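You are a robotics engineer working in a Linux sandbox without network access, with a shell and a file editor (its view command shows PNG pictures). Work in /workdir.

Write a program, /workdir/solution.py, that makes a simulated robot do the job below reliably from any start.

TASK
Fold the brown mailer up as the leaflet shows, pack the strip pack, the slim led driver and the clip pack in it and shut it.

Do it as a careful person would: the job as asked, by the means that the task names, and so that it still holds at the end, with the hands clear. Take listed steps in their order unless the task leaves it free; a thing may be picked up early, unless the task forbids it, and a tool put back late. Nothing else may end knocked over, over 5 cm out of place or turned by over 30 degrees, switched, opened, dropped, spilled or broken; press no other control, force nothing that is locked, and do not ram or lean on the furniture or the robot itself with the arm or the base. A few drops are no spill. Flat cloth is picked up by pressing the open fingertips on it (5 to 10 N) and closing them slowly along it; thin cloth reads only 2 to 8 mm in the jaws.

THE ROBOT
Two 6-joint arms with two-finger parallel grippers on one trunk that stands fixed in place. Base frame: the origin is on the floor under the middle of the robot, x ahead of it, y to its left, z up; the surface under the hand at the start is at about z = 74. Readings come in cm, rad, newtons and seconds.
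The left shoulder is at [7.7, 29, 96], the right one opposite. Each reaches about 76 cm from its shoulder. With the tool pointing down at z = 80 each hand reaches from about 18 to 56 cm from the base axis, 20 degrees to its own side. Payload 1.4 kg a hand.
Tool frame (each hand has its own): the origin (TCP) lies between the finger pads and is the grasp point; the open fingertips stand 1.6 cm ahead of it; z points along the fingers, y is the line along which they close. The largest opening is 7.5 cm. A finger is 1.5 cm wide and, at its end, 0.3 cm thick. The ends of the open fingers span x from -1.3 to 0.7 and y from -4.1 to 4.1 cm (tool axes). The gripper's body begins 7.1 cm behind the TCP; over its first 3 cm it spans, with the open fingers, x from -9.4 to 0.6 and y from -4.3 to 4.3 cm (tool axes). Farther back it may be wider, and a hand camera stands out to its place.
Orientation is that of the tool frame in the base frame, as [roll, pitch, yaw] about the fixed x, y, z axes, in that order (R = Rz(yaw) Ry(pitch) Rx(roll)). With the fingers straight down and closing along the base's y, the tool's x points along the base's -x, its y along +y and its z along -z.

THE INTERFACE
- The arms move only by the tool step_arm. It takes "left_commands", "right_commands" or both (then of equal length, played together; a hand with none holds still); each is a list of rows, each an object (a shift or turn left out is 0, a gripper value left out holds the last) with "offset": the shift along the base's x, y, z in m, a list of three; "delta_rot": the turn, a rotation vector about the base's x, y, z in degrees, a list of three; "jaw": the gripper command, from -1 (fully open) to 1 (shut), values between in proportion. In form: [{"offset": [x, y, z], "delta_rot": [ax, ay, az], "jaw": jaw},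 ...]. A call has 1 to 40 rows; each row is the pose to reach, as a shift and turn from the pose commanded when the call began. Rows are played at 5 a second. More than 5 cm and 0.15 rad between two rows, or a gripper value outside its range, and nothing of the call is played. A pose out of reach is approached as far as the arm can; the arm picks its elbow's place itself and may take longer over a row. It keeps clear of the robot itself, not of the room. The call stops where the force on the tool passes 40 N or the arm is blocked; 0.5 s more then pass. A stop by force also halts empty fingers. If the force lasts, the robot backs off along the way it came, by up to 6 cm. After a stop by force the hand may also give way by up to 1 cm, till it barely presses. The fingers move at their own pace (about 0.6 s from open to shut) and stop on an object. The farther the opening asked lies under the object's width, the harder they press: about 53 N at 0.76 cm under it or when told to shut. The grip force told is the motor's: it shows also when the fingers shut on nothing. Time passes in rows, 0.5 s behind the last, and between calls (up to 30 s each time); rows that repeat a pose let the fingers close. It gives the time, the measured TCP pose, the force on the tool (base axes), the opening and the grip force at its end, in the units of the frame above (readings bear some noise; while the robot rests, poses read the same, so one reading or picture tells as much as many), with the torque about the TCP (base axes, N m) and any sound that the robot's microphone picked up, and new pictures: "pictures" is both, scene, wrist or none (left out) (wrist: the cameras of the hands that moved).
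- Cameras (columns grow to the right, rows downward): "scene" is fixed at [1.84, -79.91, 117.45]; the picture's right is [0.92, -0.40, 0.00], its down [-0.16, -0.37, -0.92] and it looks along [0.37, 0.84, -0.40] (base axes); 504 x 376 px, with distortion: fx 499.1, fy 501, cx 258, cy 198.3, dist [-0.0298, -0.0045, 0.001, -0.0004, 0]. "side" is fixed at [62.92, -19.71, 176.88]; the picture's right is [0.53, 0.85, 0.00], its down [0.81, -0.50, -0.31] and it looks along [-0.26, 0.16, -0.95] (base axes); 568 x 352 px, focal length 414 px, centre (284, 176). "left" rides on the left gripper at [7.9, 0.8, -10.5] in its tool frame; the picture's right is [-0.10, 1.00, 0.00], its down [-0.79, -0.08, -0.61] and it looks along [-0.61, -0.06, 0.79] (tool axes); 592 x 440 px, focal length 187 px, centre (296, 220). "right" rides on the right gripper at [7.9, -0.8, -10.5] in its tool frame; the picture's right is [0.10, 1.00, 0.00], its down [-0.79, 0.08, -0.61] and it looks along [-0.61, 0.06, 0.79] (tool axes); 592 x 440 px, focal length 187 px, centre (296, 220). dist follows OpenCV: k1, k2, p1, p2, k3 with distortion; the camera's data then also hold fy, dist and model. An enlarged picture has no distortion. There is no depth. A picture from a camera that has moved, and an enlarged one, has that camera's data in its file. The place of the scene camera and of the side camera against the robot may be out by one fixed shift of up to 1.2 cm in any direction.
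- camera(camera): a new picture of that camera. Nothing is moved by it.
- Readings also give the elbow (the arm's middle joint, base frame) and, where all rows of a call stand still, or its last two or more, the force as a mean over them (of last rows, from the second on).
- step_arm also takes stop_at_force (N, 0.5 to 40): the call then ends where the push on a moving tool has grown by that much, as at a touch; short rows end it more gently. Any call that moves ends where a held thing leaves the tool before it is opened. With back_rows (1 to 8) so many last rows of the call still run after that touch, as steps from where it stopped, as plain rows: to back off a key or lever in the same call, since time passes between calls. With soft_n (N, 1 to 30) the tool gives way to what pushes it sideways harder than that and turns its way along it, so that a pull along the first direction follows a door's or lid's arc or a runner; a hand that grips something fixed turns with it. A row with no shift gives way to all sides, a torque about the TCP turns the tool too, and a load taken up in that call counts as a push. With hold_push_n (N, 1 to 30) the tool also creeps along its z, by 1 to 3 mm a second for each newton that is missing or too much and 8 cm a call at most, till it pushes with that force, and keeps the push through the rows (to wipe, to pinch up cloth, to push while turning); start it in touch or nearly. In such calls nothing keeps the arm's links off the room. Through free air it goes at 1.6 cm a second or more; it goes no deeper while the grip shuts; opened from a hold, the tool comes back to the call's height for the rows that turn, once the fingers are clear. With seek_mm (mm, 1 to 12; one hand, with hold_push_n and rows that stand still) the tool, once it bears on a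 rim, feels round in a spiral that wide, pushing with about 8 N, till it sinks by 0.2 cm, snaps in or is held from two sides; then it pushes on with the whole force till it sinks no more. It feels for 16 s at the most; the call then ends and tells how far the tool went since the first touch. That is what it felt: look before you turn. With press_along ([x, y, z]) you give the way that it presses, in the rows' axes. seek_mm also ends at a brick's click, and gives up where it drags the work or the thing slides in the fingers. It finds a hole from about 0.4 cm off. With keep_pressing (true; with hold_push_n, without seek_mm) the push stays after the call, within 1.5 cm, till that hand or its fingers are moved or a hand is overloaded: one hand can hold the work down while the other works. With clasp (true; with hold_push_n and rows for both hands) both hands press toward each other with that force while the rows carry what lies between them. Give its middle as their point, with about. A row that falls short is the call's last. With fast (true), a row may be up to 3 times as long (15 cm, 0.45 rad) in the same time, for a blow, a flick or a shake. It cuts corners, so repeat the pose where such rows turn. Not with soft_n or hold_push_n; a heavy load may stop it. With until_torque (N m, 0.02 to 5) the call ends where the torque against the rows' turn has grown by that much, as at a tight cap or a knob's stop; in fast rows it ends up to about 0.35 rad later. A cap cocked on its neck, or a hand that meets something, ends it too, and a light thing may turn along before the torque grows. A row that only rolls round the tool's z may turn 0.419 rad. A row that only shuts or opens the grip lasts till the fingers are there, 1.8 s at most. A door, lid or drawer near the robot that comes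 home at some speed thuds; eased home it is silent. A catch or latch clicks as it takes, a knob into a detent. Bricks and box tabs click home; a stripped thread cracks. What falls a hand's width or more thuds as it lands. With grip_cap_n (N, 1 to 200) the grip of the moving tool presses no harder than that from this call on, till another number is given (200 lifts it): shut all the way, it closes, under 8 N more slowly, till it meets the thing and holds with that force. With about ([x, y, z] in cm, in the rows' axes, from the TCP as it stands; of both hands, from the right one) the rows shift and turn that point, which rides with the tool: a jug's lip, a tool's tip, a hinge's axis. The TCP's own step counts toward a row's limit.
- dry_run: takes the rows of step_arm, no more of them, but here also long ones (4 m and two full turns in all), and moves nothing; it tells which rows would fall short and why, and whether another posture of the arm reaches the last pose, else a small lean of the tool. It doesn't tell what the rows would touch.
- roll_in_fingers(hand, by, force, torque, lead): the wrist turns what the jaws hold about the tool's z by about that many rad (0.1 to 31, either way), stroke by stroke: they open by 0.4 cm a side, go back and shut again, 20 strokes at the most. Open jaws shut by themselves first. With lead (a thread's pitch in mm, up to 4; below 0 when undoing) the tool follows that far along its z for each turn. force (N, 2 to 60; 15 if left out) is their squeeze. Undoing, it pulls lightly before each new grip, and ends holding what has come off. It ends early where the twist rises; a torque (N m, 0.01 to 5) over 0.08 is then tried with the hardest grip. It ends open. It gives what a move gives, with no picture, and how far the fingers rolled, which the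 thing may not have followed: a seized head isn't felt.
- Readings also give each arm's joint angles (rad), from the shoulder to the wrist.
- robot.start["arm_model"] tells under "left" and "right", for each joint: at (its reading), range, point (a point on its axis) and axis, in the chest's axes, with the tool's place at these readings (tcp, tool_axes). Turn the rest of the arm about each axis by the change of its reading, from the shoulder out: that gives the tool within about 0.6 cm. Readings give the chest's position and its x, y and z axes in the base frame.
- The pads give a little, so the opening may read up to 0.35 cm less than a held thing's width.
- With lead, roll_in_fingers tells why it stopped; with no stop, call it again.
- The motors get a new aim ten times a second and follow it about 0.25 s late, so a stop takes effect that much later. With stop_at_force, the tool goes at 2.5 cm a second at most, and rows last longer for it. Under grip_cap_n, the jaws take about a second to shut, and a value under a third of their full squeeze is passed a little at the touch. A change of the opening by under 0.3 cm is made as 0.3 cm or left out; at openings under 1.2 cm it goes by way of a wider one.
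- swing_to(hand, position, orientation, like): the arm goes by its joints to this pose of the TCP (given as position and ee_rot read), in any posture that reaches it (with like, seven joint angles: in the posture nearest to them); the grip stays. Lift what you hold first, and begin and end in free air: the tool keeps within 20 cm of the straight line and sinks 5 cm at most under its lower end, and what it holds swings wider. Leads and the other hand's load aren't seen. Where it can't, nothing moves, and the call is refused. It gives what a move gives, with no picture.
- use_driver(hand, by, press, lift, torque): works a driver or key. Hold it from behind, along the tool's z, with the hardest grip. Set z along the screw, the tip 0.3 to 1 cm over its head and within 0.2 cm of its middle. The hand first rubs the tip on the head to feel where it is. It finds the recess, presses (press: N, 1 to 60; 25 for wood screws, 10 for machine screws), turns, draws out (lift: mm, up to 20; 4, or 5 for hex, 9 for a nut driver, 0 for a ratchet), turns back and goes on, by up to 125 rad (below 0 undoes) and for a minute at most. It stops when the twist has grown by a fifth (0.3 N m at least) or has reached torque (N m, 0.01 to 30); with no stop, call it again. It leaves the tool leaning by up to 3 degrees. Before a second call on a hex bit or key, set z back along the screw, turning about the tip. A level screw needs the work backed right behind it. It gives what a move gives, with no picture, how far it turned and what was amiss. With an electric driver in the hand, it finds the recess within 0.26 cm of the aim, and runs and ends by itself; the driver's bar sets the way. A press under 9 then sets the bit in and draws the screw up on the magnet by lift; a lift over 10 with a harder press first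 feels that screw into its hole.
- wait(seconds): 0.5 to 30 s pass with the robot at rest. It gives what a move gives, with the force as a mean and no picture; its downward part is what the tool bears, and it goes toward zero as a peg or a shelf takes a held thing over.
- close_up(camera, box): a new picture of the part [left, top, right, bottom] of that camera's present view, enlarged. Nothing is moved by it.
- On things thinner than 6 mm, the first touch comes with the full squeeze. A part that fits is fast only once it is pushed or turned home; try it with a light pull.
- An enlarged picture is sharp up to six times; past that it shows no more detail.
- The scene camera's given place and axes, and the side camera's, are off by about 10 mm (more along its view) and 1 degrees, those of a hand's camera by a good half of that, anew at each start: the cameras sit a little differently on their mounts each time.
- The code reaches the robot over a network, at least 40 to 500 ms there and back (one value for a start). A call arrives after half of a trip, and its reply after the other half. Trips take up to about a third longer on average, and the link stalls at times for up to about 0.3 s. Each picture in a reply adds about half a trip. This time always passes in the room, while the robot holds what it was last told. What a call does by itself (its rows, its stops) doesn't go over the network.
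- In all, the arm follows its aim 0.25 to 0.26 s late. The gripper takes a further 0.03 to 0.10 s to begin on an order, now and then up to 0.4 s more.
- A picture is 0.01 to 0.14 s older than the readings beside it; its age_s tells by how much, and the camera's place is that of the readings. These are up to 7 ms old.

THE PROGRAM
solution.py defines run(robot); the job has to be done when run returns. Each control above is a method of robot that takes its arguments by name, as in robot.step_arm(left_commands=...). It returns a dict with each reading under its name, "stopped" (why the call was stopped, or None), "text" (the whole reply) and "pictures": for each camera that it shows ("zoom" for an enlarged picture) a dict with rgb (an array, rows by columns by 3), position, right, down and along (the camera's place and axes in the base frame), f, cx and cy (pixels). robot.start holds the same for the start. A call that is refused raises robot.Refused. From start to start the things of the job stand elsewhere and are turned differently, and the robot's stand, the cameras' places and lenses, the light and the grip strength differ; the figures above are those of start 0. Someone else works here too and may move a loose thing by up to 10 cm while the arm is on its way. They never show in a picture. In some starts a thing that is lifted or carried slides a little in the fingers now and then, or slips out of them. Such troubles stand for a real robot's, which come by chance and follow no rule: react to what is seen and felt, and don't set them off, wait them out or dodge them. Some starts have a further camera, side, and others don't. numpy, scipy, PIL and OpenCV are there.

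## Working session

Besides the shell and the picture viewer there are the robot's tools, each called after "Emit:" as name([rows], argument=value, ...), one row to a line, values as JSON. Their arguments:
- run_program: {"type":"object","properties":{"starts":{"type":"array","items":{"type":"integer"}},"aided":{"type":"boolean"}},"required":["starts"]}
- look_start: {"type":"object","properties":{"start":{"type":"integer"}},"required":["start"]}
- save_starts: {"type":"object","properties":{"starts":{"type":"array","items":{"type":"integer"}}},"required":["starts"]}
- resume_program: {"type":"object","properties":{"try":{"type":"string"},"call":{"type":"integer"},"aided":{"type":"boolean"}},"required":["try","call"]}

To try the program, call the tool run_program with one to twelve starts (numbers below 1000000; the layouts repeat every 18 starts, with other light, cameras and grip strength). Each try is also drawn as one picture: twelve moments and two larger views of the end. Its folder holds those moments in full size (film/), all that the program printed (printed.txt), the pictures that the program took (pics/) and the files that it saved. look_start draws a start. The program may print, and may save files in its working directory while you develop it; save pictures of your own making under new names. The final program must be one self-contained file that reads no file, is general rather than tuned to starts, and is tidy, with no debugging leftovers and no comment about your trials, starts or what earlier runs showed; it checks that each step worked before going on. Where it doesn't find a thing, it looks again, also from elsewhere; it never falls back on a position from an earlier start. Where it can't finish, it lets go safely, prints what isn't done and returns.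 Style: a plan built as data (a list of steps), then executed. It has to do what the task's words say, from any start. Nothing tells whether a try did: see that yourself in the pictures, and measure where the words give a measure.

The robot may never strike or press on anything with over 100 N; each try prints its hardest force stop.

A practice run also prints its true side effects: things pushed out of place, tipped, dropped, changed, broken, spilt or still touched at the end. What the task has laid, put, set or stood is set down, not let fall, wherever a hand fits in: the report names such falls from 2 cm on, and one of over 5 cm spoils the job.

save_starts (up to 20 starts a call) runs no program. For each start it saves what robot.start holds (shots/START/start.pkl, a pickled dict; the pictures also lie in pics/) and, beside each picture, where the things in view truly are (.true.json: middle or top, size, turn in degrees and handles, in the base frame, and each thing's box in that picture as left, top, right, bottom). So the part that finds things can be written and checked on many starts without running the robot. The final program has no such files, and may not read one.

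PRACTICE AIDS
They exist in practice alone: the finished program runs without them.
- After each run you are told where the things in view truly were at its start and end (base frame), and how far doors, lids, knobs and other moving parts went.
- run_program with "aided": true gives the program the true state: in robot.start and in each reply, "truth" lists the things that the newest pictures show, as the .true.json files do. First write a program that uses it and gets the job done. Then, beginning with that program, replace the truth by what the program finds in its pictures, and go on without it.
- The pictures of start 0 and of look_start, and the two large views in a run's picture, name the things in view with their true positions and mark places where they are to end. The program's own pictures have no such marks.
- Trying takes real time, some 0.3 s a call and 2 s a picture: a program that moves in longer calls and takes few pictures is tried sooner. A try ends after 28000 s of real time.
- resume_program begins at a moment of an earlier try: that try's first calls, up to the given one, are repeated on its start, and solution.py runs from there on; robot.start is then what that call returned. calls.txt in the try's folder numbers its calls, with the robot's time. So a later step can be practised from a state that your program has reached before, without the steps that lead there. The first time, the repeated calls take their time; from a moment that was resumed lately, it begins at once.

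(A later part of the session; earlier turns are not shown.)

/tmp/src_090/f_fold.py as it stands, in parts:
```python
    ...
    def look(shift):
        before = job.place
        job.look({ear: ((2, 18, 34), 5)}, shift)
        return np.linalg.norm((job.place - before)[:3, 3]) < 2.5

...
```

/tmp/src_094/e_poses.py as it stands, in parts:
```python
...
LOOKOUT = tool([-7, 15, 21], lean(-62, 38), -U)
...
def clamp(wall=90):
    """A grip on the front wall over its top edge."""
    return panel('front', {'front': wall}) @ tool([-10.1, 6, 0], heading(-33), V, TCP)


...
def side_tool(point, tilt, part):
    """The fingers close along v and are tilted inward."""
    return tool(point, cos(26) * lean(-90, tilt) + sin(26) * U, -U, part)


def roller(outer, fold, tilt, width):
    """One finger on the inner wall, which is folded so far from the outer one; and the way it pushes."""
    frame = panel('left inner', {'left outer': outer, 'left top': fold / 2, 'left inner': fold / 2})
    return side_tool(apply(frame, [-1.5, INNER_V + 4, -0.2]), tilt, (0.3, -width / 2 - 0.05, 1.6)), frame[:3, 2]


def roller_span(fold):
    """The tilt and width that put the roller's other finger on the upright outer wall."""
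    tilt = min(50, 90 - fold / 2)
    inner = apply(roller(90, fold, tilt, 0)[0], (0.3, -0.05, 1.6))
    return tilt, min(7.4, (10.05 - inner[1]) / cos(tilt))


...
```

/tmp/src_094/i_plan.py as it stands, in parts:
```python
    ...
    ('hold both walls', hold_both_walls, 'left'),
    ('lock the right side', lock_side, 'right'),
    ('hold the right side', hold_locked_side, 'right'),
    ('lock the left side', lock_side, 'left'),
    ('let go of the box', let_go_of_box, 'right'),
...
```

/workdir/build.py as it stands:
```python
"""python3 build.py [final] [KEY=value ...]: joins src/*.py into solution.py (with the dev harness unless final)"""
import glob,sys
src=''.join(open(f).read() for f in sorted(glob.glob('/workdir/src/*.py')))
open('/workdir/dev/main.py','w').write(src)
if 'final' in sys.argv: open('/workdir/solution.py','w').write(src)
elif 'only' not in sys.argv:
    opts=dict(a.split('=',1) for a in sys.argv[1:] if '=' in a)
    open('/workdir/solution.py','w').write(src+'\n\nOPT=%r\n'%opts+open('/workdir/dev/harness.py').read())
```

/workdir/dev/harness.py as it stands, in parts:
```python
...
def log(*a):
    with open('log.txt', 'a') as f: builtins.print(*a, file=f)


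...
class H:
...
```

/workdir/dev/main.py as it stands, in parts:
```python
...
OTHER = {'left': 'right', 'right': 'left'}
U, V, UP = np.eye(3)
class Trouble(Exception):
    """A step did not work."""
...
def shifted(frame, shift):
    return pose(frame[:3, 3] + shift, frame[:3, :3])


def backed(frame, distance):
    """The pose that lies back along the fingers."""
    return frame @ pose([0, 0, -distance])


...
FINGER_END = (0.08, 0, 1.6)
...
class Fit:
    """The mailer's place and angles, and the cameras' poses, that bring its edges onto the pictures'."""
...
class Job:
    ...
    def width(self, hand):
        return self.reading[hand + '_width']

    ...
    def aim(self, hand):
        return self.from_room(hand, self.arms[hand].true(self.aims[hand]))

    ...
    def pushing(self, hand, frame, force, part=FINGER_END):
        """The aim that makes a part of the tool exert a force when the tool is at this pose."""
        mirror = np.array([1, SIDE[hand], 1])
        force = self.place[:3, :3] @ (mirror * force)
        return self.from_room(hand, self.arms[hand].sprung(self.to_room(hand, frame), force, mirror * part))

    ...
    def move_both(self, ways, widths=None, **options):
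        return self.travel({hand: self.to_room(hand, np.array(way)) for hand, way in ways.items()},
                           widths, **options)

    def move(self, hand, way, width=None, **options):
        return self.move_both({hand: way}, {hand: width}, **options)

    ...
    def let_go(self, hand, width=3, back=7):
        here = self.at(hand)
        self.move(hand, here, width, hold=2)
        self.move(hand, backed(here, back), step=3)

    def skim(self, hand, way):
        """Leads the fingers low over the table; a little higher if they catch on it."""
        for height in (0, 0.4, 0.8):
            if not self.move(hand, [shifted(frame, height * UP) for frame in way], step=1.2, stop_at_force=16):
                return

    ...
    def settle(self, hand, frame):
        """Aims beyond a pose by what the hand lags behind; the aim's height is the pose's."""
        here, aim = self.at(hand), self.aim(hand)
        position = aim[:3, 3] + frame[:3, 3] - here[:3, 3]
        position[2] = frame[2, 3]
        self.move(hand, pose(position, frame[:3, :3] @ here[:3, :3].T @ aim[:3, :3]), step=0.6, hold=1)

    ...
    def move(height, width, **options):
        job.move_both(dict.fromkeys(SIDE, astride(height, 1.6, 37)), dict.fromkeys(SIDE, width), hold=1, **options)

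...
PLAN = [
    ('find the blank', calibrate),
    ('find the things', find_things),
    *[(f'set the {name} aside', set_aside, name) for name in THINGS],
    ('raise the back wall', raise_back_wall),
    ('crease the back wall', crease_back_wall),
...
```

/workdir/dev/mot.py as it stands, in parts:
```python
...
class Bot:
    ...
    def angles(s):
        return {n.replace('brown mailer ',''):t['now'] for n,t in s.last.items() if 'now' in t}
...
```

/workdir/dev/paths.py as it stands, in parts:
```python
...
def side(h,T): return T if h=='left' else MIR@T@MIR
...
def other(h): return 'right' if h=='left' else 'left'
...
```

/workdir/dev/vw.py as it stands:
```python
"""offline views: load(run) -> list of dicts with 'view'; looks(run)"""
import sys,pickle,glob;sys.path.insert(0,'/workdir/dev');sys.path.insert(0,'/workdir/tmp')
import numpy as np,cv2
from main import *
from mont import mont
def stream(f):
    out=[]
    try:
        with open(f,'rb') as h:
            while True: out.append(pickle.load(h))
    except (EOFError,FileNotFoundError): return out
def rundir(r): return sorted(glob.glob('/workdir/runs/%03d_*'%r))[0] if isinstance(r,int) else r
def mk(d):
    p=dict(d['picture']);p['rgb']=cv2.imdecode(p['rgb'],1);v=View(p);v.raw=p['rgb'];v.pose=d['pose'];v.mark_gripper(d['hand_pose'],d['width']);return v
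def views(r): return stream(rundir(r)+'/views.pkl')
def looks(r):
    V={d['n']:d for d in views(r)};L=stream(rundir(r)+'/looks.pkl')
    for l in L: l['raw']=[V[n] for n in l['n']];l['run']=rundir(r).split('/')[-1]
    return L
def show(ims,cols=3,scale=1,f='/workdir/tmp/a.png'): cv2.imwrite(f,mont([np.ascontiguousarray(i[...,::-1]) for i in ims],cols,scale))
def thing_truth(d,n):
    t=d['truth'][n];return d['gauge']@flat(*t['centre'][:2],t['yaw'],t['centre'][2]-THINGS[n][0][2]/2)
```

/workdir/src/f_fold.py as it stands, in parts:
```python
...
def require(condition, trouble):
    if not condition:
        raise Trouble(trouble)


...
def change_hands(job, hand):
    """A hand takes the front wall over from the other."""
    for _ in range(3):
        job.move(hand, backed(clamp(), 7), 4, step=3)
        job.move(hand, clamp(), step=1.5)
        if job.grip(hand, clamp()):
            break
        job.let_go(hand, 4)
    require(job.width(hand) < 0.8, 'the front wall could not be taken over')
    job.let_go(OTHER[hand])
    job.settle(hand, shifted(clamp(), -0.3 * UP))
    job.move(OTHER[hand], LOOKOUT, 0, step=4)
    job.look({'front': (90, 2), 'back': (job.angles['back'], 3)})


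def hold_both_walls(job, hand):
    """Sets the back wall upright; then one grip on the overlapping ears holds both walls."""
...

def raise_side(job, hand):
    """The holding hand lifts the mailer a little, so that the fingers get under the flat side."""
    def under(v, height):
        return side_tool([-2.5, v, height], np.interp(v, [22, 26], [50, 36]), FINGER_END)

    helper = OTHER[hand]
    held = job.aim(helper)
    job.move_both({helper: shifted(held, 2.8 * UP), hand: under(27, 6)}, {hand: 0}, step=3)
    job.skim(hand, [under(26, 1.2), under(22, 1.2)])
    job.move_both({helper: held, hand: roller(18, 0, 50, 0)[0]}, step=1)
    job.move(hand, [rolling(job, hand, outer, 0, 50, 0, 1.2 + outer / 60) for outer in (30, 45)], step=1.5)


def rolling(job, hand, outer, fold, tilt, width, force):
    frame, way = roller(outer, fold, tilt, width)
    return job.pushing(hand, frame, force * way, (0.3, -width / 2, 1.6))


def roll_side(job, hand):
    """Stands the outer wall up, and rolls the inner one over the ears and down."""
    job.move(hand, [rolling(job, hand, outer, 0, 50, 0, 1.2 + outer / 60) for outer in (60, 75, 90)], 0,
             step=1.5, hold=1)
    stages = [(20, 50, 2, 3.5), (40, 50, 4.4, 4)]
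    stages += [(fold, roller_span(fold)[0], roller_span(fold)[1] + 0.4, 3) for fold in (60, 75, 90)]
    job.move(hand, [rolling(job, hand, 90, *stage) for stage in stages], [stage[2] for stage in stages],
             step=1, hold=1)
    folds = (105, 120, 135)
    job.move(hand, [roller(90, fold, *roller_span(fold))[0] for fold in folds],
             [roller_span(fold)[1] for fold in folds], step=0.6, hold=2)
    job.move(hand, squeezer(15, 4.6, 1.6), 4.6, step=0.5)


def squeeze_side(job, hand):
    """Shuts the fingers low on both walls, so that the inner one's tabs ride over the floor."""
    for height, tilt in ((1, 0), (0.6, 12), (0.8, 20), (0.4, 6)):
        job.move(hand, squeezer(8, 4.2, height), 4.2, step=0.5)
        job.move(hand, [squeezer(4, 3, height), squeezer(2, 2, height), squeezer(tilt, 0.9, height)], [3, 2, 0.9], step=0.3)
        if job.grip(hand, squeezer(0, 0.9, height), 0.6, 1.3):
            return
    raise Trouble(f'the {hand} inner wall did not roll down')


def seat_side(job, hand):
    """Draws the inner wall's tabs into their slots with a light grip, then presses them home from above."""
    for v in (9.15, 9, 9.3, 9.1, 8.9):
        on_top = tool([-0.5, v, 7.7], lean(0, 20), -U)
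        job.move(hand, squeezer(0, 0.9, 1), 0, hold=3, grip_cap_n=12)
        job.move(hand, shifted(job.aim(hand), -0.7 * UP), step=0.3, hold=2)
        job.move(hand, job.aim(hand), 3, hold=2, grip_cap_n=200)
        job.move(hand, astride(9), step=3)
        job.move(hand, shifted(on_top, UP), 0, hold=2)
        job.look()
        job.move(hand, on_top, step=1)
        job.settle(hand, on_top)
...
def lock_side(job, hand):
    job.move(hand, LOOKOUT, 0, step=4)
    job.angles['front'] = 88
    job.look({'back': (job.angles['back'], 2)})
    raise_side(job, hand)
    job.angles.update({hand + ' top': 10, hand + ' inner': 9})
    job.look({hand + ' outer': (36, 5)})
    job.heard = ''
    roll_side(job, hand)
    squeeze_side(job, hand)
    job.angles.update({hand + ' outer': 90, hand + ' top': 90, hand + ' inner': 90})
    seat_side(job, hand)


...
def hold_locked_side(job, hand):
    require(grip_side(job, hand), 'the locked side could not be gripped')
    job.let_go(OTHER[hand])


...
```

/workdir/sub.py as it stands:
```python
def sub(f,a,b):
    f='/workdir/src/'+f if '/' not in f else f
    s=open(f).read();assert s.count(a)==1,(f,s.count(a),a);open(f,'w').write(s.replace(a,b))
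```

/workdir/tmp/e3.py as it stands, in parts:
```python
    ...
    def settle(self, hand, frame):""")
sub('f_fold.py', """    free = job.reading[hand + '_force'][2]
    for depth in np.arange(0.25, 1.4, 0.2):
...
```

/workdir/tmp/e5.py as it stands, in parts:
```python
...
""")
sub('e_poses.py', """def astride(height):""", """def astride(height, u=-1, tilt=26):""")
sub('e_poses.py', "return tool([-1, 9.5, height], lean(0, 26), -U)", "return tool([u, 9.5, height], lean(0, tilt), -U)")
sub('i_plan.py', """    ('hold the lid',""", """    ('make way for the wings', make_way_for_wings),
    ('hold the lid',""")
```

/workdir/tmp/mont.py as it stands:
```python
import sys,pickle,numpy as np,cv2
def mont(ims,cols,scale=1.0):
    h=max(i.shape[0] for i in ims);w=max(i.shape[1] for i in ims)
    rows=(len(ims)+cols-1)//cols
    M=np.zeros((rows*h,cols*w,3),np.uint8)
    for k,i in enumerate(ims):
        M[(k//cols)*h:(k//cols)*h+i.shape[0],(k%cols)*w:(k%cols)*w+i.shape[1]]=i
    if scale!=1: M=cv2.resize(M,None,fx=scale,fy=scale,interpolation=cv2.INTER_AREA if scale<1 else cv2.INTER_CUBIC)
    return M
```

View /workdir/tmp/a.png

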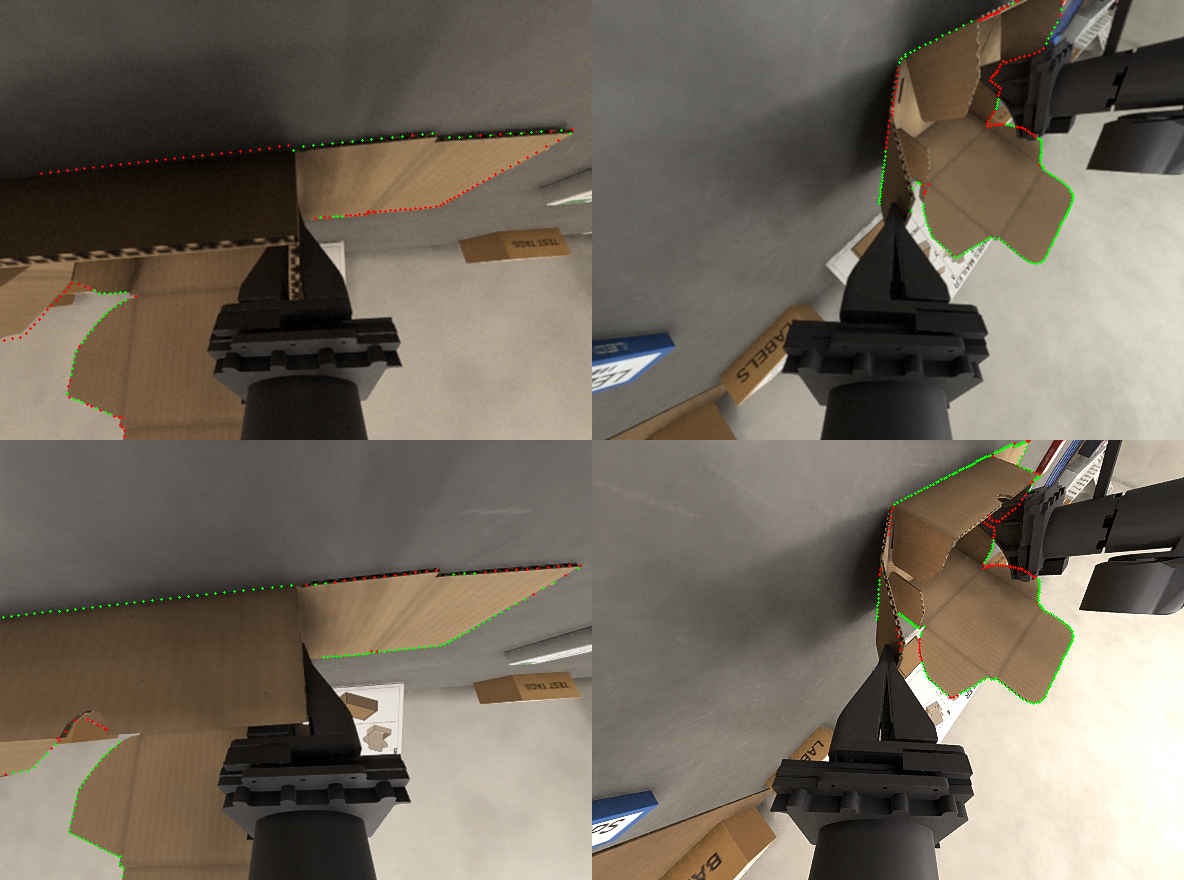

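```bash
cd /workdir && cat > tmp/t40.py <<'E'
import sys;sys.path.insert(0,'/workdir/dev')
from vw import *
for r in sorted(glob.glob('/workdir/runs/09[78]_*')):
    for l in looks(r):
        d=(l['args'][0] or [{}])[0] or {}
        if l['title'].startswith('lock') and 'back' in d:
            hand=l['title'].split()[2]
            V=[mk(x) for x in l['raw']]
            P,A=l['before']
            out=[]
            for o in (0,30):
                for f in (88,54):
                    F=Fit(V,P,{**A,hand+' outer':o,'front':f},{hand+' outer':5,'front':3,'back':2},1.0)
                    out.append('%d/%d:%.2f(%d) %.0f %.0f'%(o,f,F.support,F.matches,F.angles[hand+' outer'],F.angles['front']))
            print(l['run'],hand,'true %.0f %.0f'%(l['angles'][hand+' outer'],l['angles']['front']),' | '.join(out))
E
python3 tmp/t40.py
```

```text
097_start43 right true 0 88 0/88:0.84(383) -0 92 | 0/54:0.84(384) 1 66 | 30/88:0.84(386) 1 92 | 30/54:0.84(385) 2 66
097_start43 left true 0 87 0/88:0.80(337) 1 87 | 0/54:0.62(253) 2 56 | 30/88:0.80(339) 1 87 | 30/54:0.62(256) 2 56
097_start44 right true 0 89 0/88:0.76(360) -2 89 | 0/54:0.74(354) -0 66 | 30/88:0.74(347) 2 89 | 30/54:0.71(340) 3 66
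097_start44 left true 0 89 0/88:0.80(337) 1 88 | 0/54:0.71(255) 2 61 | 30/88:0.80(335) 1 88 | 30/54:0.58(206) 11 58
097_start45 right true 0 88 0/88:0.83(376) -0 89 | 0/54:0.79(364) 1 67 | 30/88:0.82(372) 1 89 | 30/54:0.80(368) 1 67
097_start45 left true 0 88 0/88:0.81(322) 1 88 | 0/54:0.64(276) 1 56 | 30/88:0.81(322) 1 88 | 30/54:0.64(275) 2 56
097_start46 right true 0 89 0/88:0.81(359) -0 89 | 0/54:0.75(340) 1 65 | 30/88:0.80(356) 0 89 | 30/54:0.75(340) 1 65
097_start46 left true 0 89 0/88:0.79(327) 1 87 | 0/54:0.65(250) 1 59 | 30/88:0.80(330) 1 87 | 30/54:0.66(255) 2 59
097_start47 right true 0 89 0/88:0.85(385) -0 91 | 0/54:0.86(387) 1 66 | 30/88:0.85(384) 0 91 | 30/54:0.86(385) 2 66
097_start47 left true 0 89 0/88:0.79(330) 1 87 | 0/54:0.68(250) 2 60 | 30/88:0.79(330) 2 87 | 30/54:0.62(240) 3 58
097_start49 right true 0 89 0/88:0.81(385) -0 90 | 0/54:0.76(366) 1 65 | 30/88:0.81(383) 0 90 | 30/54:0.76(367) 2 65
097_start49 left true 0 89 0/88:0.80(335) 1 88 | 0/54:0.71(261) 1 59 | 30/88:0.79(331) 1 88 | 30/54:0.72(271) 2 60
097_start51 right true 0 89 0/88:0.83(373) -0 90 | 0/54:0.66(309) 0 56 | 30/88:0.83(374) 0 90 | 30/54:0.66(306) 1 55
097_start51 left true 0 89 0/88:0.82(345) 1 88 | 0/54:0.63(247) 1 56 | 30/88:0.82(344) 1 88 | 30/54:0.67(253) 2 57
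097_start52 right true 0 89 0/88:0.77(362) -1 90 | 0/54:0.73(346) 1 65 | 30/88:0.77(360) 0 90 | 30/54:0.74(349) 2 65
097_start52 left true 0 89 0/88:0.77(324) 1 88 | 0/54:0.73(312) 1 66 | 30/88:0.77(324) 1 88 | 30/54:0.60(241) 2 56
098_start48 right true 0 89 0/88:0.81(367) -0 90 | 0/54:0.78(359) 1 67 | 30/88:0.80(363) 0 90 | 30/54:0.78(361) 1 67
098_start48 left true 0 88 0/88:0.78(324) 1 88 | 0/54:0.59(242) 1 55 | 30/88:0.77(322) 1 88 | 30/54:0.61(244) 2 57
098_start50 right true 0 89 0/88:0.78(367) -0 89 | 0/54:0.75(357) 1 66 | 30/88:0.78(364) 1 89 | 30/54:0.75(356) 2 66
098_start53 right true 0 89 0/88:0.84(381) -0 89 | 0/54:0.82(380) 1 67 | 30/88:0.85(382) 1 89 | 30/54:0.83(382) 2 67
098_start53 left true 0 89 0/88:0.79(336) 1 88 | 0/54:0.65(254) 2 59 | 30/88:0.79(334) 2 88 | 30/54:0.65(256) 2 59
098_start54 right true 0 88 0/88:0.78(373) -1 90 | 0/54:0.78(376) 1 65 | 30/88:0.78(372) 0 90 | 30/54:0.77(372) 1 65
098_start54 left true 0 88 0/88:0.79(340) 1 87 | 0/54:0.70(278) 1 64 | 30/88:0.79(339) 2 87 | 30/54:0.70(260) 2 62
098_start55 right true 0 90 0/88:0.83(349) -1 90 | 0/54:0.81(343) 1 67 | 30/88:0.83(351) 0 90 | 30/54:0.82(345) 1 67
098_start55 left true 0 90 0/88:0.81(341) 1 88 | 0/54:0.71(257) 2 60 | 30/88:0.81(340) 2 88 | 30/54:0.70(254) 2 61
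098_start56 right true 0 89 0/88:0.81(389) -0 89 | 0/54:0.80(388) 1 65 | 30/88:0.81(388) 1 89 | 30/54:0.80(389) 1 65
098_start56 left true 0 90 0/88:0.81(337) 1 88 | 0/54:0.65(231) 1 56 | 30/88:0.81(337) 1 88 | 30/54:0.74(317) 2 64
098_start57 right true 0 89 0/88:0.82(388) 1 90 | 0/54:0.80(384) 2 66 | 30/88:0.82(388) 1 90 | 30/54:0.80(382) 2 66
098_start57 left true 0 89 0/88:0.75(324) 1 88 | 0/54:0.70(309) 2 65 | 30/88:0.75(322) 2 88 | 30/54:0.69(306) 3 65
098_start58 right true 0 88 0/88:0.81(374) 0 90 | 0/54:0.77(362) 1 66 | 30/88:0.79(367) 1 90 | 30/54:0.76(361) 2 66
098_start58 left true 0 88 0/88:0.79(335) 1 87 | 0/54:0.63(243) 2 58 | 30/88:0.79(335) 2 87 | 30/54:0.64(248) 2 58
```

```bash
cd /workdir && rm -rf /tmp/src_100 && cp -r src /tmp/src_100 && python3 - <<'E'
from sub import sub
sub('f_fold.py','''    """A hand takes the front wall over from the other."""
    for _ in range(3):
        job.move(hand, backed(clamp(), 7), 4, step=3)
        job.move(hand, clamp(), step=1.5)
        if job.grip(hand, clamp()):
            break
        job.let_go(hand, 4)
    require(job.width(hand) < 0.8, 'the front wall could not be taken over')
    job.let_go(OTHER[hand])
    job.settle(hand, shifted(clamp(), -0.3 * UP))
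''','''    """A hand takes the front wall over from the other, and holds it upright."""
    grip = clamp(job.angles['front'])
    for _ in range(3):
        job.move(hand, backed(grip, 7), 4, step=3)
        job.move(hand, grip, step=1.5)
        if job.grip(hand, grip):
            break
        job.let_go(hand, 4)
    require(job.width(hand) < 0.8, 'the front wall could not be taken over')
    job.let_go(OTHER[hand])
    job.move(hand, clamp(), step=0.5)
    job.settle(hand, shifted(clamp(), -0.3 * UP))
''')
sub('f_fold.py','''def raise_side(job, hand):
    """The holding hand lifts the mailer a little, so that the fingers get under the flat side."""
    def under(v, height):
        return side_tool([-2.5, v, height], np.interp(v, [22, 26], [50, 36]), FINGER_END)

    helper = OTHER[hand]
    held = job.aim(helper)
    job.move_both({helper: shifted(held, 2.8 * UP), hand: under(27, 6)}, {hand: 0}, step=3)
    job.skim(hand, [under(26, 1.2), under(22, 1.2)])
    job.move_both({helper: held, hand: roller(18, 0, 50, 0)[0]}, step=1)
    job.move(hand, [rolling(job, hand, outer, 0, 50, 0, 1.2 + outer / 60) for outer in (30, 45)], step=1.5)


def rolling(job, hand, outer, fold, tilt, width, force):
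    frame, way = roller(outer, fold, tilt, width)
    return job.pushing(hand, frame, force * way, (0.3, -width / 2, 1.6))


def roll_side(job, hand):
    """Stands the outer wall up, and rolls the inner one over the ears and down."""
    job.move(hand, [rolling(job, hand, outer, 0, 50, 0, 1.2 + outer / 60) for outer in (60, 75, 90)], 0,
             step=1.5, hold=1)
''','''def rolling(job, hand, outer, fold, tilt, width, force):
    frame, way = roller(outer, fold, tilt, width)
    return job.pushing(hand, frame, force * way, (0.3, -width / 2, 1.6))


def push_side(job, hand, angles):
    job.move(hand, [rolling(job, hand, outer, 0, 50, 0, 1.2 + outer / 60) for outer in angles], 0, step=1.5, hold=1)


def bend_side(job, hand):
    """The holding hand lifts the mailer a little, so that the fingers get under the flat side."""
    helper = OTHER[hand]
    held = job.aim(helper)
    job.move_both({helper: shifted(held, 2.8 * UP), hand: under_side(27, 6)}, {hand: 0}, step=3)
    job.skim(hand, [under_side(26, 1.2), under_side(22.3, 1.2)])
    job.move_both({helper: held, hand: roller(18, 0, 50, 0)[0]}, step=1)
    push_side(job, hand, (30, 45, 60, 70))
    job.move(hand, [roller(45, 0, 50, 0)[0], *ROUND_SIDE[::-1]], step=2.5)
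    job.angles.update({hand + ' top': 3, hand + ' inner': 3})


def regain_hold(job, hand):
    """Takes hold anew after card has slipped out of the hand."""
    job.let_go(hand)
    job.move(hand, LOOKOUT, step=4)
    job.look({'front': (job.angles['front'], 5), 'back': (job.angles['back'], 3)}, shift=2)
    if job.angles[hand + ' outer'] > 80:
        hold_locked_side(job, hand)
    else:
        change_hands(job, OTHER[hand])
        hold_both_walls(job, hand)


def lift_side(job, hand):
    """Bends a side up, so that it stays off the table, and sees that the other hand still holds the walls."""
    for _ in range(5):
        job.move(hand, LOOKOUT, 0, step=4)
        job.look({'back': (job.angles['back'], 2), 'front': ((88, 54), 1), hand + ' outer': ((0, 30), 5)})
        if job.angles['front'] < 60 or job.width(OTHER[hand]) < 0.1:
            regain_hold(job, OTHER[hand])
        elif job.angles[hand + ' outer'] < 15:
            bend_side(job, hand)
        else:
            return
    raise Trouble(f'the {hand} side could not be lifted')


def roll_side(job, hand):
    """Stands the outer wall up, and rolls the inner one over the ears and down."""
    job.move(hand, ROUND_SIDE, step=3)
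    push_side(job, hand, (45, 60, 75, 90))
''')
sub('f_fold.py','''    job.move(hand, LOOKOUT, 0, step=4)
    job.angles['front'] = 88
    job.look({'back': (job.angles['back'], 2)})
    raise_side(job, hand)
    job.angles.update({hand + ' top': 10, hand + ' inner': 9})
    job.look({hand + ' outer': (36, 5)})
    job.heard = ''
    roll_side(job, hand)
    squeeze_side(job, hand)
    job.angles.update({hand + ' outer': 90, hand + ' top': 90, hand + ' inner': 90})
''','''    job.heard = ''
    roll_side(job, hand)
    squeeze_side(job, hand)
    job.angles.update({'front': 88, hand + ' outer': 90, hand + ' top': 90, hand + ' inner': 90})
''')
sub('e_poses.py','''def roller_span(fold):''','''def under_side(v, height):
    """Shut fingers on their way under the edge of a side."""
    return side_tool([-2.5, v, height], np.interp(v, [22, 26], [50, 36]), FINGER_END)


ROUND_SIDE = [under_side(26, 14), under_side(26, 6), roller(18, 0, 50, 0)[0]]


def roller_span(fold):''')
sub('i_plan.py','''    ('lock the right side', lock_side, 'right'),
    ('hold the right side', hold_locked_side, 'right'),
''','''    ('lift the right side', lift_side, 'right'),
    ('lock the right side', lock_side, 'right'),
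    ('hold the right side', hold_locked_side, 'right'),
    ('lift the left side', lift_side, 'left'),
''')
E
python3 build.py at=lift_the_right_side until=let_go_of_the_box; grep === runs/098_start5[04]/log.txt | grep "lock the r"
```

```text
runs/098_start50/log.txt:=== call 245, 434 s: lock the right side
runs/098_start54/log.txt:=== call 184, 350 s: lock the right side
```

Emit:
resume_program(try="098_start50", call=245, aided=true)

```text
start 50: the program ran to its end; ended at 552 s after 71 calls; force stops 0; side effects: mailer right side is still touched; mailer right inner is still touched; picture: runs/101_start50/film.png
truly, at the start (base frame, cm): brown mailer middle [27.1, -4.2, 74.1], turned -122.0 degrees; strip pack middle [50.0, -34.3, 74.8], turned 107.0 degrees; brown mailer inside top [27.5, -4.4, 74.3], turned -122.0 degrees; slim led driver middle [42.5, 33.1, 74.9], turned 119.0 degrees; clip pack middle [54.2, 13.9, 74.8], turned -51.0 degrees; brown mailer left inner wall middle [37.9, 13.2, 74.1], turned to 0.0 degrees (shut 90.0, open 0.0); brown mailer left wall top middle [36.0, 10.1, 74.1], turned to 0.0 degrees (shut 90.0, open 0.0); brown mailer left outer wall middle [34.1, 7.0, 74.1], turned to -0.0 degrees (shut 90.0, open 0.0); brown mailer left front ear middle [25.8, 10.9, 74.1], turned to -0.0 degrees (shut 90.0, open 0.0); brown mailer right back ear middle [28.5, -19.3, 74.1], turned to 0.0 degrees (shut 90.0, open 0.0); brown mailer back wall middle [35.0, -9.1, 74.1], turned to -0.0 degrees (shut 90.0, open 0.0); brown mailer right outer wall middle [20.2, -15.4, 74.1], turned to -0.0 degrees (shut 90.0, open 0.0); brown mailer right lid wing middle [36.9, -23.4, 74.1], turned to 0.0 degrees (shut 90.0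, open 0.0); brown mailer lid middle [42.7, -13.9, 74.1], turned to -0.0 degrees (shut 90.0, open 0.0); brown mailer left back ear middle [41.3, 1.3, 74.1], turned to 0.0 degrees (shut 90.0, open 0.0); brown mailer right wall top middle [18.2, -18.6, 74.1], turned to 0.0 degrees (shut 90.0, open 0.0)
truly, at the end (base frame, cm): brown mailer middle [40.7, -0.1, 74.2], turned -89.0 degrees; strip pack middle [42.1, -38.6, 74.8], turned -179.0 degrees; brown mailer inside top [41.1, -0.1, 74.3], turned -89.0 degrees; slim led driver middle [39.8, 35.4, 74.9], turned -180.0 degrees; clip pack middle [39.9, 42.6, 74.8], turned 1.0 degrees; brown mailer right front ear middle [37.6, -9.7, 77.4], turned to 89.7 degrees (shut 90.0, open 0.0); brown mailer right outer wall middle [40.9, -9.9, 77.5], turned to 90.1 degrees (shut 90.0, open 0.0); brown mailer right inner wall middle [40.9, -9.3, 77.5], turned to 86.5 degrees (shut 90.0, open 0.0); brown mailer right wall top middle [40.9, -9.6, 80.8], turned to 93.9 degrees (shut 90.0, open 0.0); brown mailer left wall top middle [40.5, 9.4, 80.8], turned to 93.1 degrees (shut 90.0, open 0.0); brown mailer right back ear middle [44.2, -9.5, 77.4], turned to 89.7 degrees (shut 90.0, open 0.0); brown mailer left inner wall middle [40.5, 9.0, 77.5], turned to 86.3 degrees (shut 90.0, open 0.0); brown mailer left outer wall middle [40.5, 9.7, 77.5], turned to 89.6 degrees (shut 90.0, open 0.0); brown mailer left front ear middle [37.1, 9.3, 77.4], turned to 89.5 degrees (shut 90.0, open 0.0); brown mailer left lid wing middle [46.6, 11.2, 86.6], turned to 0.1 degrees (shut 90.0, open 0.0); brown mailer front wall middle [34.7, -0.2, 77.5], turned to 88.9 degrees (shut 90.0, open 0.0)
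truly, parts that move: brown mailer left inner wall turns from 90 (shut) to 0 (open) degrees: 0 at the start, 0 to 105.9 on the way, 86.3 at the end; brown mailer left wall top turns from 90 (shut) to 0 (open) degrees: 0 at the start, 0 to 99.7 on the way, 93.1 at the end; brown mailer left outer wall turns from 90 (shut) to 0 (open) degrees: -0 at the start, -0 to 90.4 on the way, 89.6 at the end; brown mailer left front ear turns from 90 (shut) to 0 (open) degrees: -0 at the start, -0 to 92.1 on the way, 89.5 at the end; brown mailer right back ear turns from 90 (shut) to 0 (open) degrees: 0 at the start, 0 to 90.5 on the way, 89.7 at the end; brown mailer back wall turns from 90 (shut) to 0 (open) degrees: -0 at the start, -0 to 88.2 on the way, 88 at the end; brown mailer right outer wall turns from 90 (shut) to 0 (open) degrees: -0 at the start, -0 to 90.4 on the way, 90.1 at the end; brown mailer right lid wing turns from 90 (shut) to 0 (open) degrees: 0 at the start, 0 to 0.2 on the way, 0.2 at the end
```

```bash
cd /workdir && cut -c1-240 runs/101_start50/log.txt
```

```text
resumed 433.6_40.17_9.95_76.21_34.62_-9.0_84.16.pkl off [0.00 -0.02 0.01 -0.02 0.01 -0.01 0.00]
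#246 437s lift_side:1335 R[-6.9 14.9 20.7] lag[0.1 -0.1 -0.3] F[-1 -0 -1] w0.00 
  LOOK lift_side:1336 0.5s err[-0.07 -0.10 -0.52] back 88/88 front 88/89 Router 1/0 
#249 440s bend_side:1312 L[0.3 9.6 3.7] lag[-0.2 0.2 -0.3] F[-0 1 -2] w0.22 R[-2.6 26.9 5.7] lag[-0.1 -0.1 -0.3] F[-2 -2 2] w0.00 box[-0.3 0.1 -0.8] 
#250 444s bend_side:1313/skim:754 R[-2.4 22.5 0.9] lag[0.1 0.2 -0.3] F[-1 1 2] w0.00 box[-0.1 0.5 -0.7] 
#251 446s bend_side:1314 L[0.4 10.0 1.2] lag[-0.0 0.7 0.0] F[0 2 3] w0.23 R[-1.3 20.9 3.0] lag[0.0 0.1 -0.4] F[2 3 -3] w0.00 box[0.2 1.0 0.4] Lfe=92 Router=11 Lbe=92 Rtop=10 Rinner=9
#252 448s push_side:1305 R[-1.5 13.6 10.9] lag[-0.0 0.0 -0.3] F[2 1 -2] w0.00 box[0.0 0.6 0.1] Router=63 Rtop=8 Rinner=7
#253 452s bend_side:1316 R[-2.5 25.7 13.7] lag[-0.0 -0.3 -0.3] F[-0 0 -4] w0.00 box[0.0 0.5 0.3] Rtop=1 Rinner=1
#254 453s lift_side:1335 R[-7.0 14.7 20.8] lag[-0.0 -0.3 -0.2] F[-3 0 -2] w0.00 box[0.0 0.4 0.1] 
  LOOK lift_side:1336 0.5s err[-0.03 0.07 -0.61] back 88/88 front 89/89 Router 26/63 NOTE 
=== call 257, 455 s: lock the right side
#258 458s roll_side:1348 R[-1.3 20.7 3.3] lag[0.0 -0.1 -0.2] F[-1 0 2] w0.00 Lfe=91 Router=28 Lbe=91
#259 462s push_side:1305 R[-1.6 9.8 11.4] lag[-0.1 -0.0 -0.4] F[0 2 -2] w0.00 box[-0.2 -0.0 -1.4] Router=88 Rtop=4 Rinner=4
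#260 465s roll_side:1352 R[-1.4 7.9 4.7] lag[0.2 -0.6 0.4] F[2 -0 2] w7.03 box[-0.2 0.1 -1.4] Router=90 Rtop=78 Rinner=12
#261 467s roll_side:1355 R[-1.3 7.8 3.7] lag[0.0 -0.4 0.0] F[-1 2 2] w3.95g1 box[-0.1 0.2 -1.4] Rtop=99 Rinner=33
#262 469s roll_side:1357 R[-1.0 7.4 2.6] lag[0.4 -0.4 0.3] F[-1 3 3] w4.58 box[-0.1 0.2 -1.4] Rinner=38
#263 470s squeeze_side:1363 R[-0.9 7.5 1.6] lag[0.4 -0.4 0.2] F[-2 2 3] w4.21 box[-0.1 0.2 -1.4] Rinner=48
   !! #264 step_arm ['stopped in row 6 (right hand): the held thing left the tool; the commanded pose is now the measured one']
   !! #265 step_arm ['heard: click, click']
#265 475s squeeze_side:1364 R[-1.4 9.7 1.0] lag[-0.1 0.1 -0.1] F[-1 2 -1] w0.88 Rtop=80 Rinner=100 Rfe=90
#266 477s squeeze_side:1365/grip:739 R[-1.3 9.6 1.0] lag[-0.0 0.0 -0.1] F[-1 1 0] w0.85 box[-0.0 -0.3 -1.0] 
#267 478s seat_side:1374 R[-1.3 9.6 1.0] lag[-0.0 0.1 -0.1] F[1 -0 -0] w0.91 box[-0.0 -0.3 -1.0] 
#268 480s seat_side:1375 R[-1.4 9.7 0.8] lag[-0.1 0.1 0.4] F[-4 1 15] w0.91 
#269 483s seat_side:1376 R[-1.3 9.7 1.0] lag[0.0 0.1 0.6] F[-0 0 0] w3.02 Rinner=98
#270 484s seat_side:1377 R[-1.1 9.6 8.7] lag[-0.1 0.1 -0.3] F[1 -0 -2] w3.02 box[-0.1 -0.3 -0.8] 
#271 485s seat_side:1378 R[-0.5 9.2 8.7] lag[0.0 0.0 -0.0] F[-3 2 -0] w0.00 box[-0.1 -0.3 -0.7] 
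  LOOK seat_side:1379 0.2s err[-0.04 0.13 -0.31] 
#274 487s seat_side:1380 R[-0.5 9.2 7.8] lag[-0.0 0.0 0.1] F[-0 -1 1] w0.00 
#275 488s seat_side:1381/settle:770 R[-0.5 9.1 7.7] lag[-0.0 0.0 -0.0] F[-3 1 -0] w0.00 
#276 490s seat_side:1382 R[-0.6 9.1 6.8] lag[-0.1 0.0 1.0] F[-4 2 24] w0.00 Rtop=94 Rinner=86
#277 491s seat_side:1384 R[-0.6 9.2 9.0] lag[-0.1 0.0 -0.2] F[0 0 -1] w0.00 
=== call 278, 493 s: hold the right side
#279 494s grip_side:1402 R[-1.2 9.5 8.9] lag[-0.2 0.0 -0.1] F[3 -2 -0] w3.00 
#280 495s grip_side:1403 R[-1.1 9.4 3.1] lag[-0.1 -0.1 0.1] F[0 -0 2] w3.00 
#281 496s grip_side:1404/grip:739 R[-1.1 9.5 3.0] lag[-0.1 -0.0 0.0] F[-1 1 0] w0.87 
#282 498s hold_locked_side:1409/let_go:748 L[0.4 9.4 1.2] lag[0.0 -0.0 0.0] F[0 -0 -0] w3.02 
#283 499s hold_locked_side:1409/let_go:749 L[-3.5 9.2 6.9] lag[0.1 -0.2 -0.0] F[3 -2 -2] w3.02 
=== call 284, 500 s: lift the left side
#285 502s lift_side:1335 L[-6.9 15.0 21.0] lag[0.1 -0.0 -0.0] F[2 -1 -0] w0.00 
  LOOK lift_side:1336 0.4s err[-0.14 0.03 -0.22] back 88/88 front 88/88 Louter 1/0 
#288 505s bend_side:1312 R[-1.3 9.6 5.5] lag[-0.2 0.1 -0.3] F[-0 -0 -3] w0.87 L[-2.6 27.0 6.0] lag[-0.1 0.0 -0.0] F[-2 -1 2] w0.00 box[-0.4 -0.1 -0.0] 
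#289 509s bend_side:1313/skim:754 L[-2.4 22.6 1.0] lag[0.1 0.3 -0.2] F[1 2 0] w0.00 box[-0.3 -0.5 -0.1] Louter=2
#290 511s bend_side:1314 R[-1.3 10.2 3.1] lag[-0.2 0.7 0.1] F[-1 5 4] w0.87 L[-1.3 21.2 3.0] lag[-0.0 0.4 -0.4] F[0 3 -2] w0.00 box[0.1 -1.0 -1.0] Linner=9 Ltop=10 Louter=9
#291 514s push_side:1305 L[-1.5 13.7 10.9] lag[-0.1 0.1 -0.3] F[1 1 -3] w0.00 box[0.0 -0.6 -0.7] Linner=7 Ltop=8 Louter=62
#292 517s bend_side:1316 L[-2.5 26.0 13.9] lag[-0.0 -0.0 -0.1] F[-0 -1 -2] w0.00 box[0.0 -0.4 -0.5] Linner=1 Ltop=1
#293 518s lift_side:1335 L[-7.1 14.9 20.8] lag[-0.1 -0.1 -0.2] F[-0 1 -1] w0.00 box[0.0 -0.3 -0.5] 
  LOOK lift_side:1336 0.5s err[-0.06 -0.02 -0.45] back 88/88 front 88/88 Louter 26/62 NOTE 
=== call 296, 520 s: lock the left side
#297 523s roll_side:1348 L[-1.3 20.9 3.4] lag[-0.0 0.1 -0.1] F[-1 0 3] w0.00 Louter=27
#298 526s push_side:1305 L[-1.6 9.9 11.5] lag[-0.1 0.1 -0.3] F[1 1 -2] w0.00 Linner=4 Ltop=4 Louter=88
#299 530s roll_side:1352 L[-1.5 7.9 5.0] lag[0.2 -0.5 0.7] F[1 -1 -0] w7.03g1 Linner=12 Ltop=75 Louter=90
#300 532s roll_side:1355 L[-1.2 7.9 3.9] lag[0.1 -0.3 0.2] F[-2 2 2] w4.02g1 Linner=30 Ltop=100
#301 533s roll_side:1357 L[-0.9 7.5 2.6] lag[0.4 -0.3 0.3] F[-2 2 4] w4.64 Linner=37
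#302 534s squeeze_side:1363 L[-0.9 7.6 1.7] lag[0.4 -0.3 0.3] F[1 -1 4] w4.22 Linner=48
#303 536s squeeze_side:1364 L[-0.8 9.3 1.4] lag[0.5 -0.3 0.3] F[-5 2 8] w0.86 Linner=106 Ltop=74
#304 538s squeeze_side:1365/grip:739 L[-0.8 9.3 1.4] lag[0.5 -0.3 0.3] F[-3 2 7] w0.85 
#305 539s seat_side:1374 L[-0.8 9.3 1.4] lag[0.5 -0.2 0.3] F[-0 -1 9] w0.91 
   !! #306 step_arm ['heard: click, click']
#306 541s seat_side:1375 L[-0.8 9.4 1.2] lag[0.5 -0.2 0.8] F[-5 1 20] w0.92 Linner=99 Ltop=81
#307 542s seat_side:1376 L[-1.1 9.5 0.6] lag[0.2 -0.0 0.2] F[-2 1 6] w3.02 
#308 543s seat_side:1377 L[-0.9 9.5 8.8] lag[0.1 0.0 -0.2] F[0 -0 -3] w3.02 
#309 545s seat_side:1378 L[-0.4 9.1 8.8] lag[0.1 -0.0 0.1] F[-2 2 1] w0.00 
  LOOK seat_side:1379 0.2s err[0.06 -0.00 -0.46] 
#312 546s seat_side:1380 L[-0.5 9.2 7.8] lag[-0.0 0.1 0.1] F[-3 2 1] w0.00 
#313 548s seat_side:1381/settle:770 L[-0.5 9.2 7.6] lag[-0.0 0.1 -0.1] F[-0 -0 1] w0.00 
#314 550s seat_side:1382 L[-0.5 9.1 6.9] lag[-0.0 -0.0 1.1] F[-4 2 25] w0.00 Linner=86 Ltop=94
#315 551s seat_side:1384 L[-0.5 9.2 9.1] lag[0.0 0.0 -0.1] F[0 1 -2] w0.00 
=== call 316, 552 s: let go of the box
final {'Linner': 86, 'Ltop': 93, 'Louter': 90, 'Lfe': 90, 'Rbe': 90, 'back': 88, 'Router': 90, 'Rwing': 0, 'lid': 0, 'Lbe': 90, 'Rtop': 94, 'tuck': 0, 'Lwing': 0, 'Rinner': 86, 'front': 88, 'Rfe': 90, 'base': 0}
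```

```bash
cd /workdir && cat > tmp/x1.py <<'E'
def go(job):
    g=globals(); real=g['push_side']; state={'n':0}
    def slipping(job, hand, angles):
        if state['n']==0:
            here=job.aim(OTHER[hand])
            job.move(OTHER[hand], here, 1.4, hold=4)
            job.move(OTHER[hand], here, 0, hold=4)
        state['n']+=1
        real(job, hand, angles)
    g['push_side']=slipping
    for title, step, *arguments in PLAN[[p[0] for p in PLAN].index('lift the right side'):][:3]:
        H.title=title; log('===', title); step(job,*arguments)
go(job)
E
python3 build.py do=x1
```

```text
(no output)
```

Emit:
resume_program(try="098_start50", call=245, aided=true)

```text
start 50: the program ran to its end; ended at 535 s after 62 calls; force stops 0; side effects: mailer right side is still touched; mailer right inner is still touched; picture: runs/102_start50/film.png
truly, at the start (base frame, cm): brown mailer middle [27.1, -4.2, 74.1], turned -122.0 degrees; strip pack middle [50.0, -34.3, 74.8], turned 107.0 degrees; brown mailer inside top [27.5, -4.4, 74.3], turned -122.0 degrees; slim led driver middle [42.5, 33.1, 74.9], turned 119.0 degrees; clip pack middle [54.2, 13.9, 74.8], turned -51.0 degrees; brown mailer left inner wall middle [37.9, 13.2, 74.1], turned to 0.0 degrees (shut 90.0, open 0.0); brown mailer left wall top middle [36.0, 10.1, 74.1], turned to 0.0 degrees (shut 90.0, open 0.0); brown mailer left outer wall middle [34.1, 7.0, 74.1], turned to -0.0 degrees (shut 90.0, open 0.0); brown mailer left front ear middle [25.8, 10.9, 74.1], turned to -0.0 degrees (shut 90.0, open 0.0); brown mailer right back ear middle [28.5, -19.3, 74.1], turned to 0.0 degrees (shut 90.0, open 0.0); brown mailer back wall middle [35.0, -9.1,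 74.1], turned to -0.0 degrees (shut 90.0, open 0.0); brown mailer right outer wall middle [20.2, -15.4, 74.1], turned to -0.0 degrees (shut 90.0, open 0.0); brown mailer right lid wing middle [36.9, -23.4, 74.1], turned to 0.0 degrees (shut 90.0, open 0.0); brown mailer lid middle [42.7, -13.9, 74.1], turned to -0.0 degrees (shut 90.0, open 0.0); brown mailer left back ear middle [41.3, 1.3, 74.1], turned to 0.0 degrees (shut 90.0, open 0.0); brown mailer right wall top middle [18.2, -18.6, 74.1], turned to 0.0 degrees (shut 90.0, open 0.0)
truly, at the end (base frame, cm): brown mailer middle [41.4, 2.0, 74.2], turned -89.0 degrees; strip pack middle [42.1, -38.6, 74.8], turned -179.0 degrees; brown mailer inside top [41.8, 2.0, 74.3], turned -89.0 degrees; slim led driver middle [39.8, 35.4, 74.9], turned -180.0 degrees; clip pack middle [39.9, 42.6, 74.8], turned 1.0 degrees; brown mailer right outer wall middle [41.6, -7.9, 77.5], turned to 89.7 degrees (shut 90.0, open 0.0); brown mailer right front ear middle [38.3, -7.6, 77.4], turned to 89.5 degrees (shut 90.0, open 0.0); brown mailer right inner wall middle [41.6, -7.2, 77.5], turned to 87.3 degrees (shut 90.0, open 0.0); brown mailer right wall top middle [41.6, -7.5, 80.8], turned to 93.1 degrees (shut 90.0, open 0.0); brown mailer left front ear middle [38.0, 11.4, 77.4], turned to 90.2 degrees (shut 90.0, open 0.0); brown mailer right back ear middle [45.0, -7.5, 77.5], turned to 89.5 degrees (shut 90.0, open 0.0); brown mailer left back ear middle [44.7, 11.5, 77.5], turned to 90.2 degrees (shut 90.0, open 0.0); brown mailer left outer wall middle [41.3, 15.2, 74.2], turned to 0.3 degrees (shut 90.0, open 0.0); brown mailer front wall middle [35.5, 1.9, 77.5], turned to 88.6 degrees (shut 90.0, open 0.0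); brown mailer right lid wing middle [48.2, -9.1, 86.6], turned to 0.2 degrees (shut 90.0, open 0.0); brown mailer left wall top middle [41.2, 18.9, 74.2], turned to 0.3 degrees (shut 90.0, open 0.0)
truly, parts that move: brown mailer left inner wall turns from 90 (shut) to 0 (open) degrees: 0 at the start, 0 to 0.1 on the way, 0.1 at the end; brown mailer left wall top turns from 90 (shut) to 0 (open) degrees: 0 at the start, 0 to 0.4 on the way, 0.3 at the end; brown mailer left outer wall turns from 90 (shut) to 0 (open) degrees: -0 at the start, -0 to 3.2 on the way, 0.3 at the end; brown mailer left front ear turns from 90 (shut) to 0 (open) degrees: -0 at the start, -0 to 102.5 on the way, 90.2 at the end; brown mailer right back ear turns from 90 (shut) to 0 (open) degrees: 0 at the start, 0 to 90.5 on the way, 89.5 at the end; brown mailer back wall turns from 90 (shut) to 0 (open) degrees: -0 at the start, -0 to 88.7 on the way, 86.9 at the end; brown mailer right outer wall turns from 90 (shut) to 0 (open) degrees: -0 at the start, -0 to 90.4 on the way, 89.7 at the end; brown mailer right lid wing turns from 90 (shut) to 0 (open) degrees: 0 at the start, 0 to 0.2 on the way, 0.2 at the end
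```

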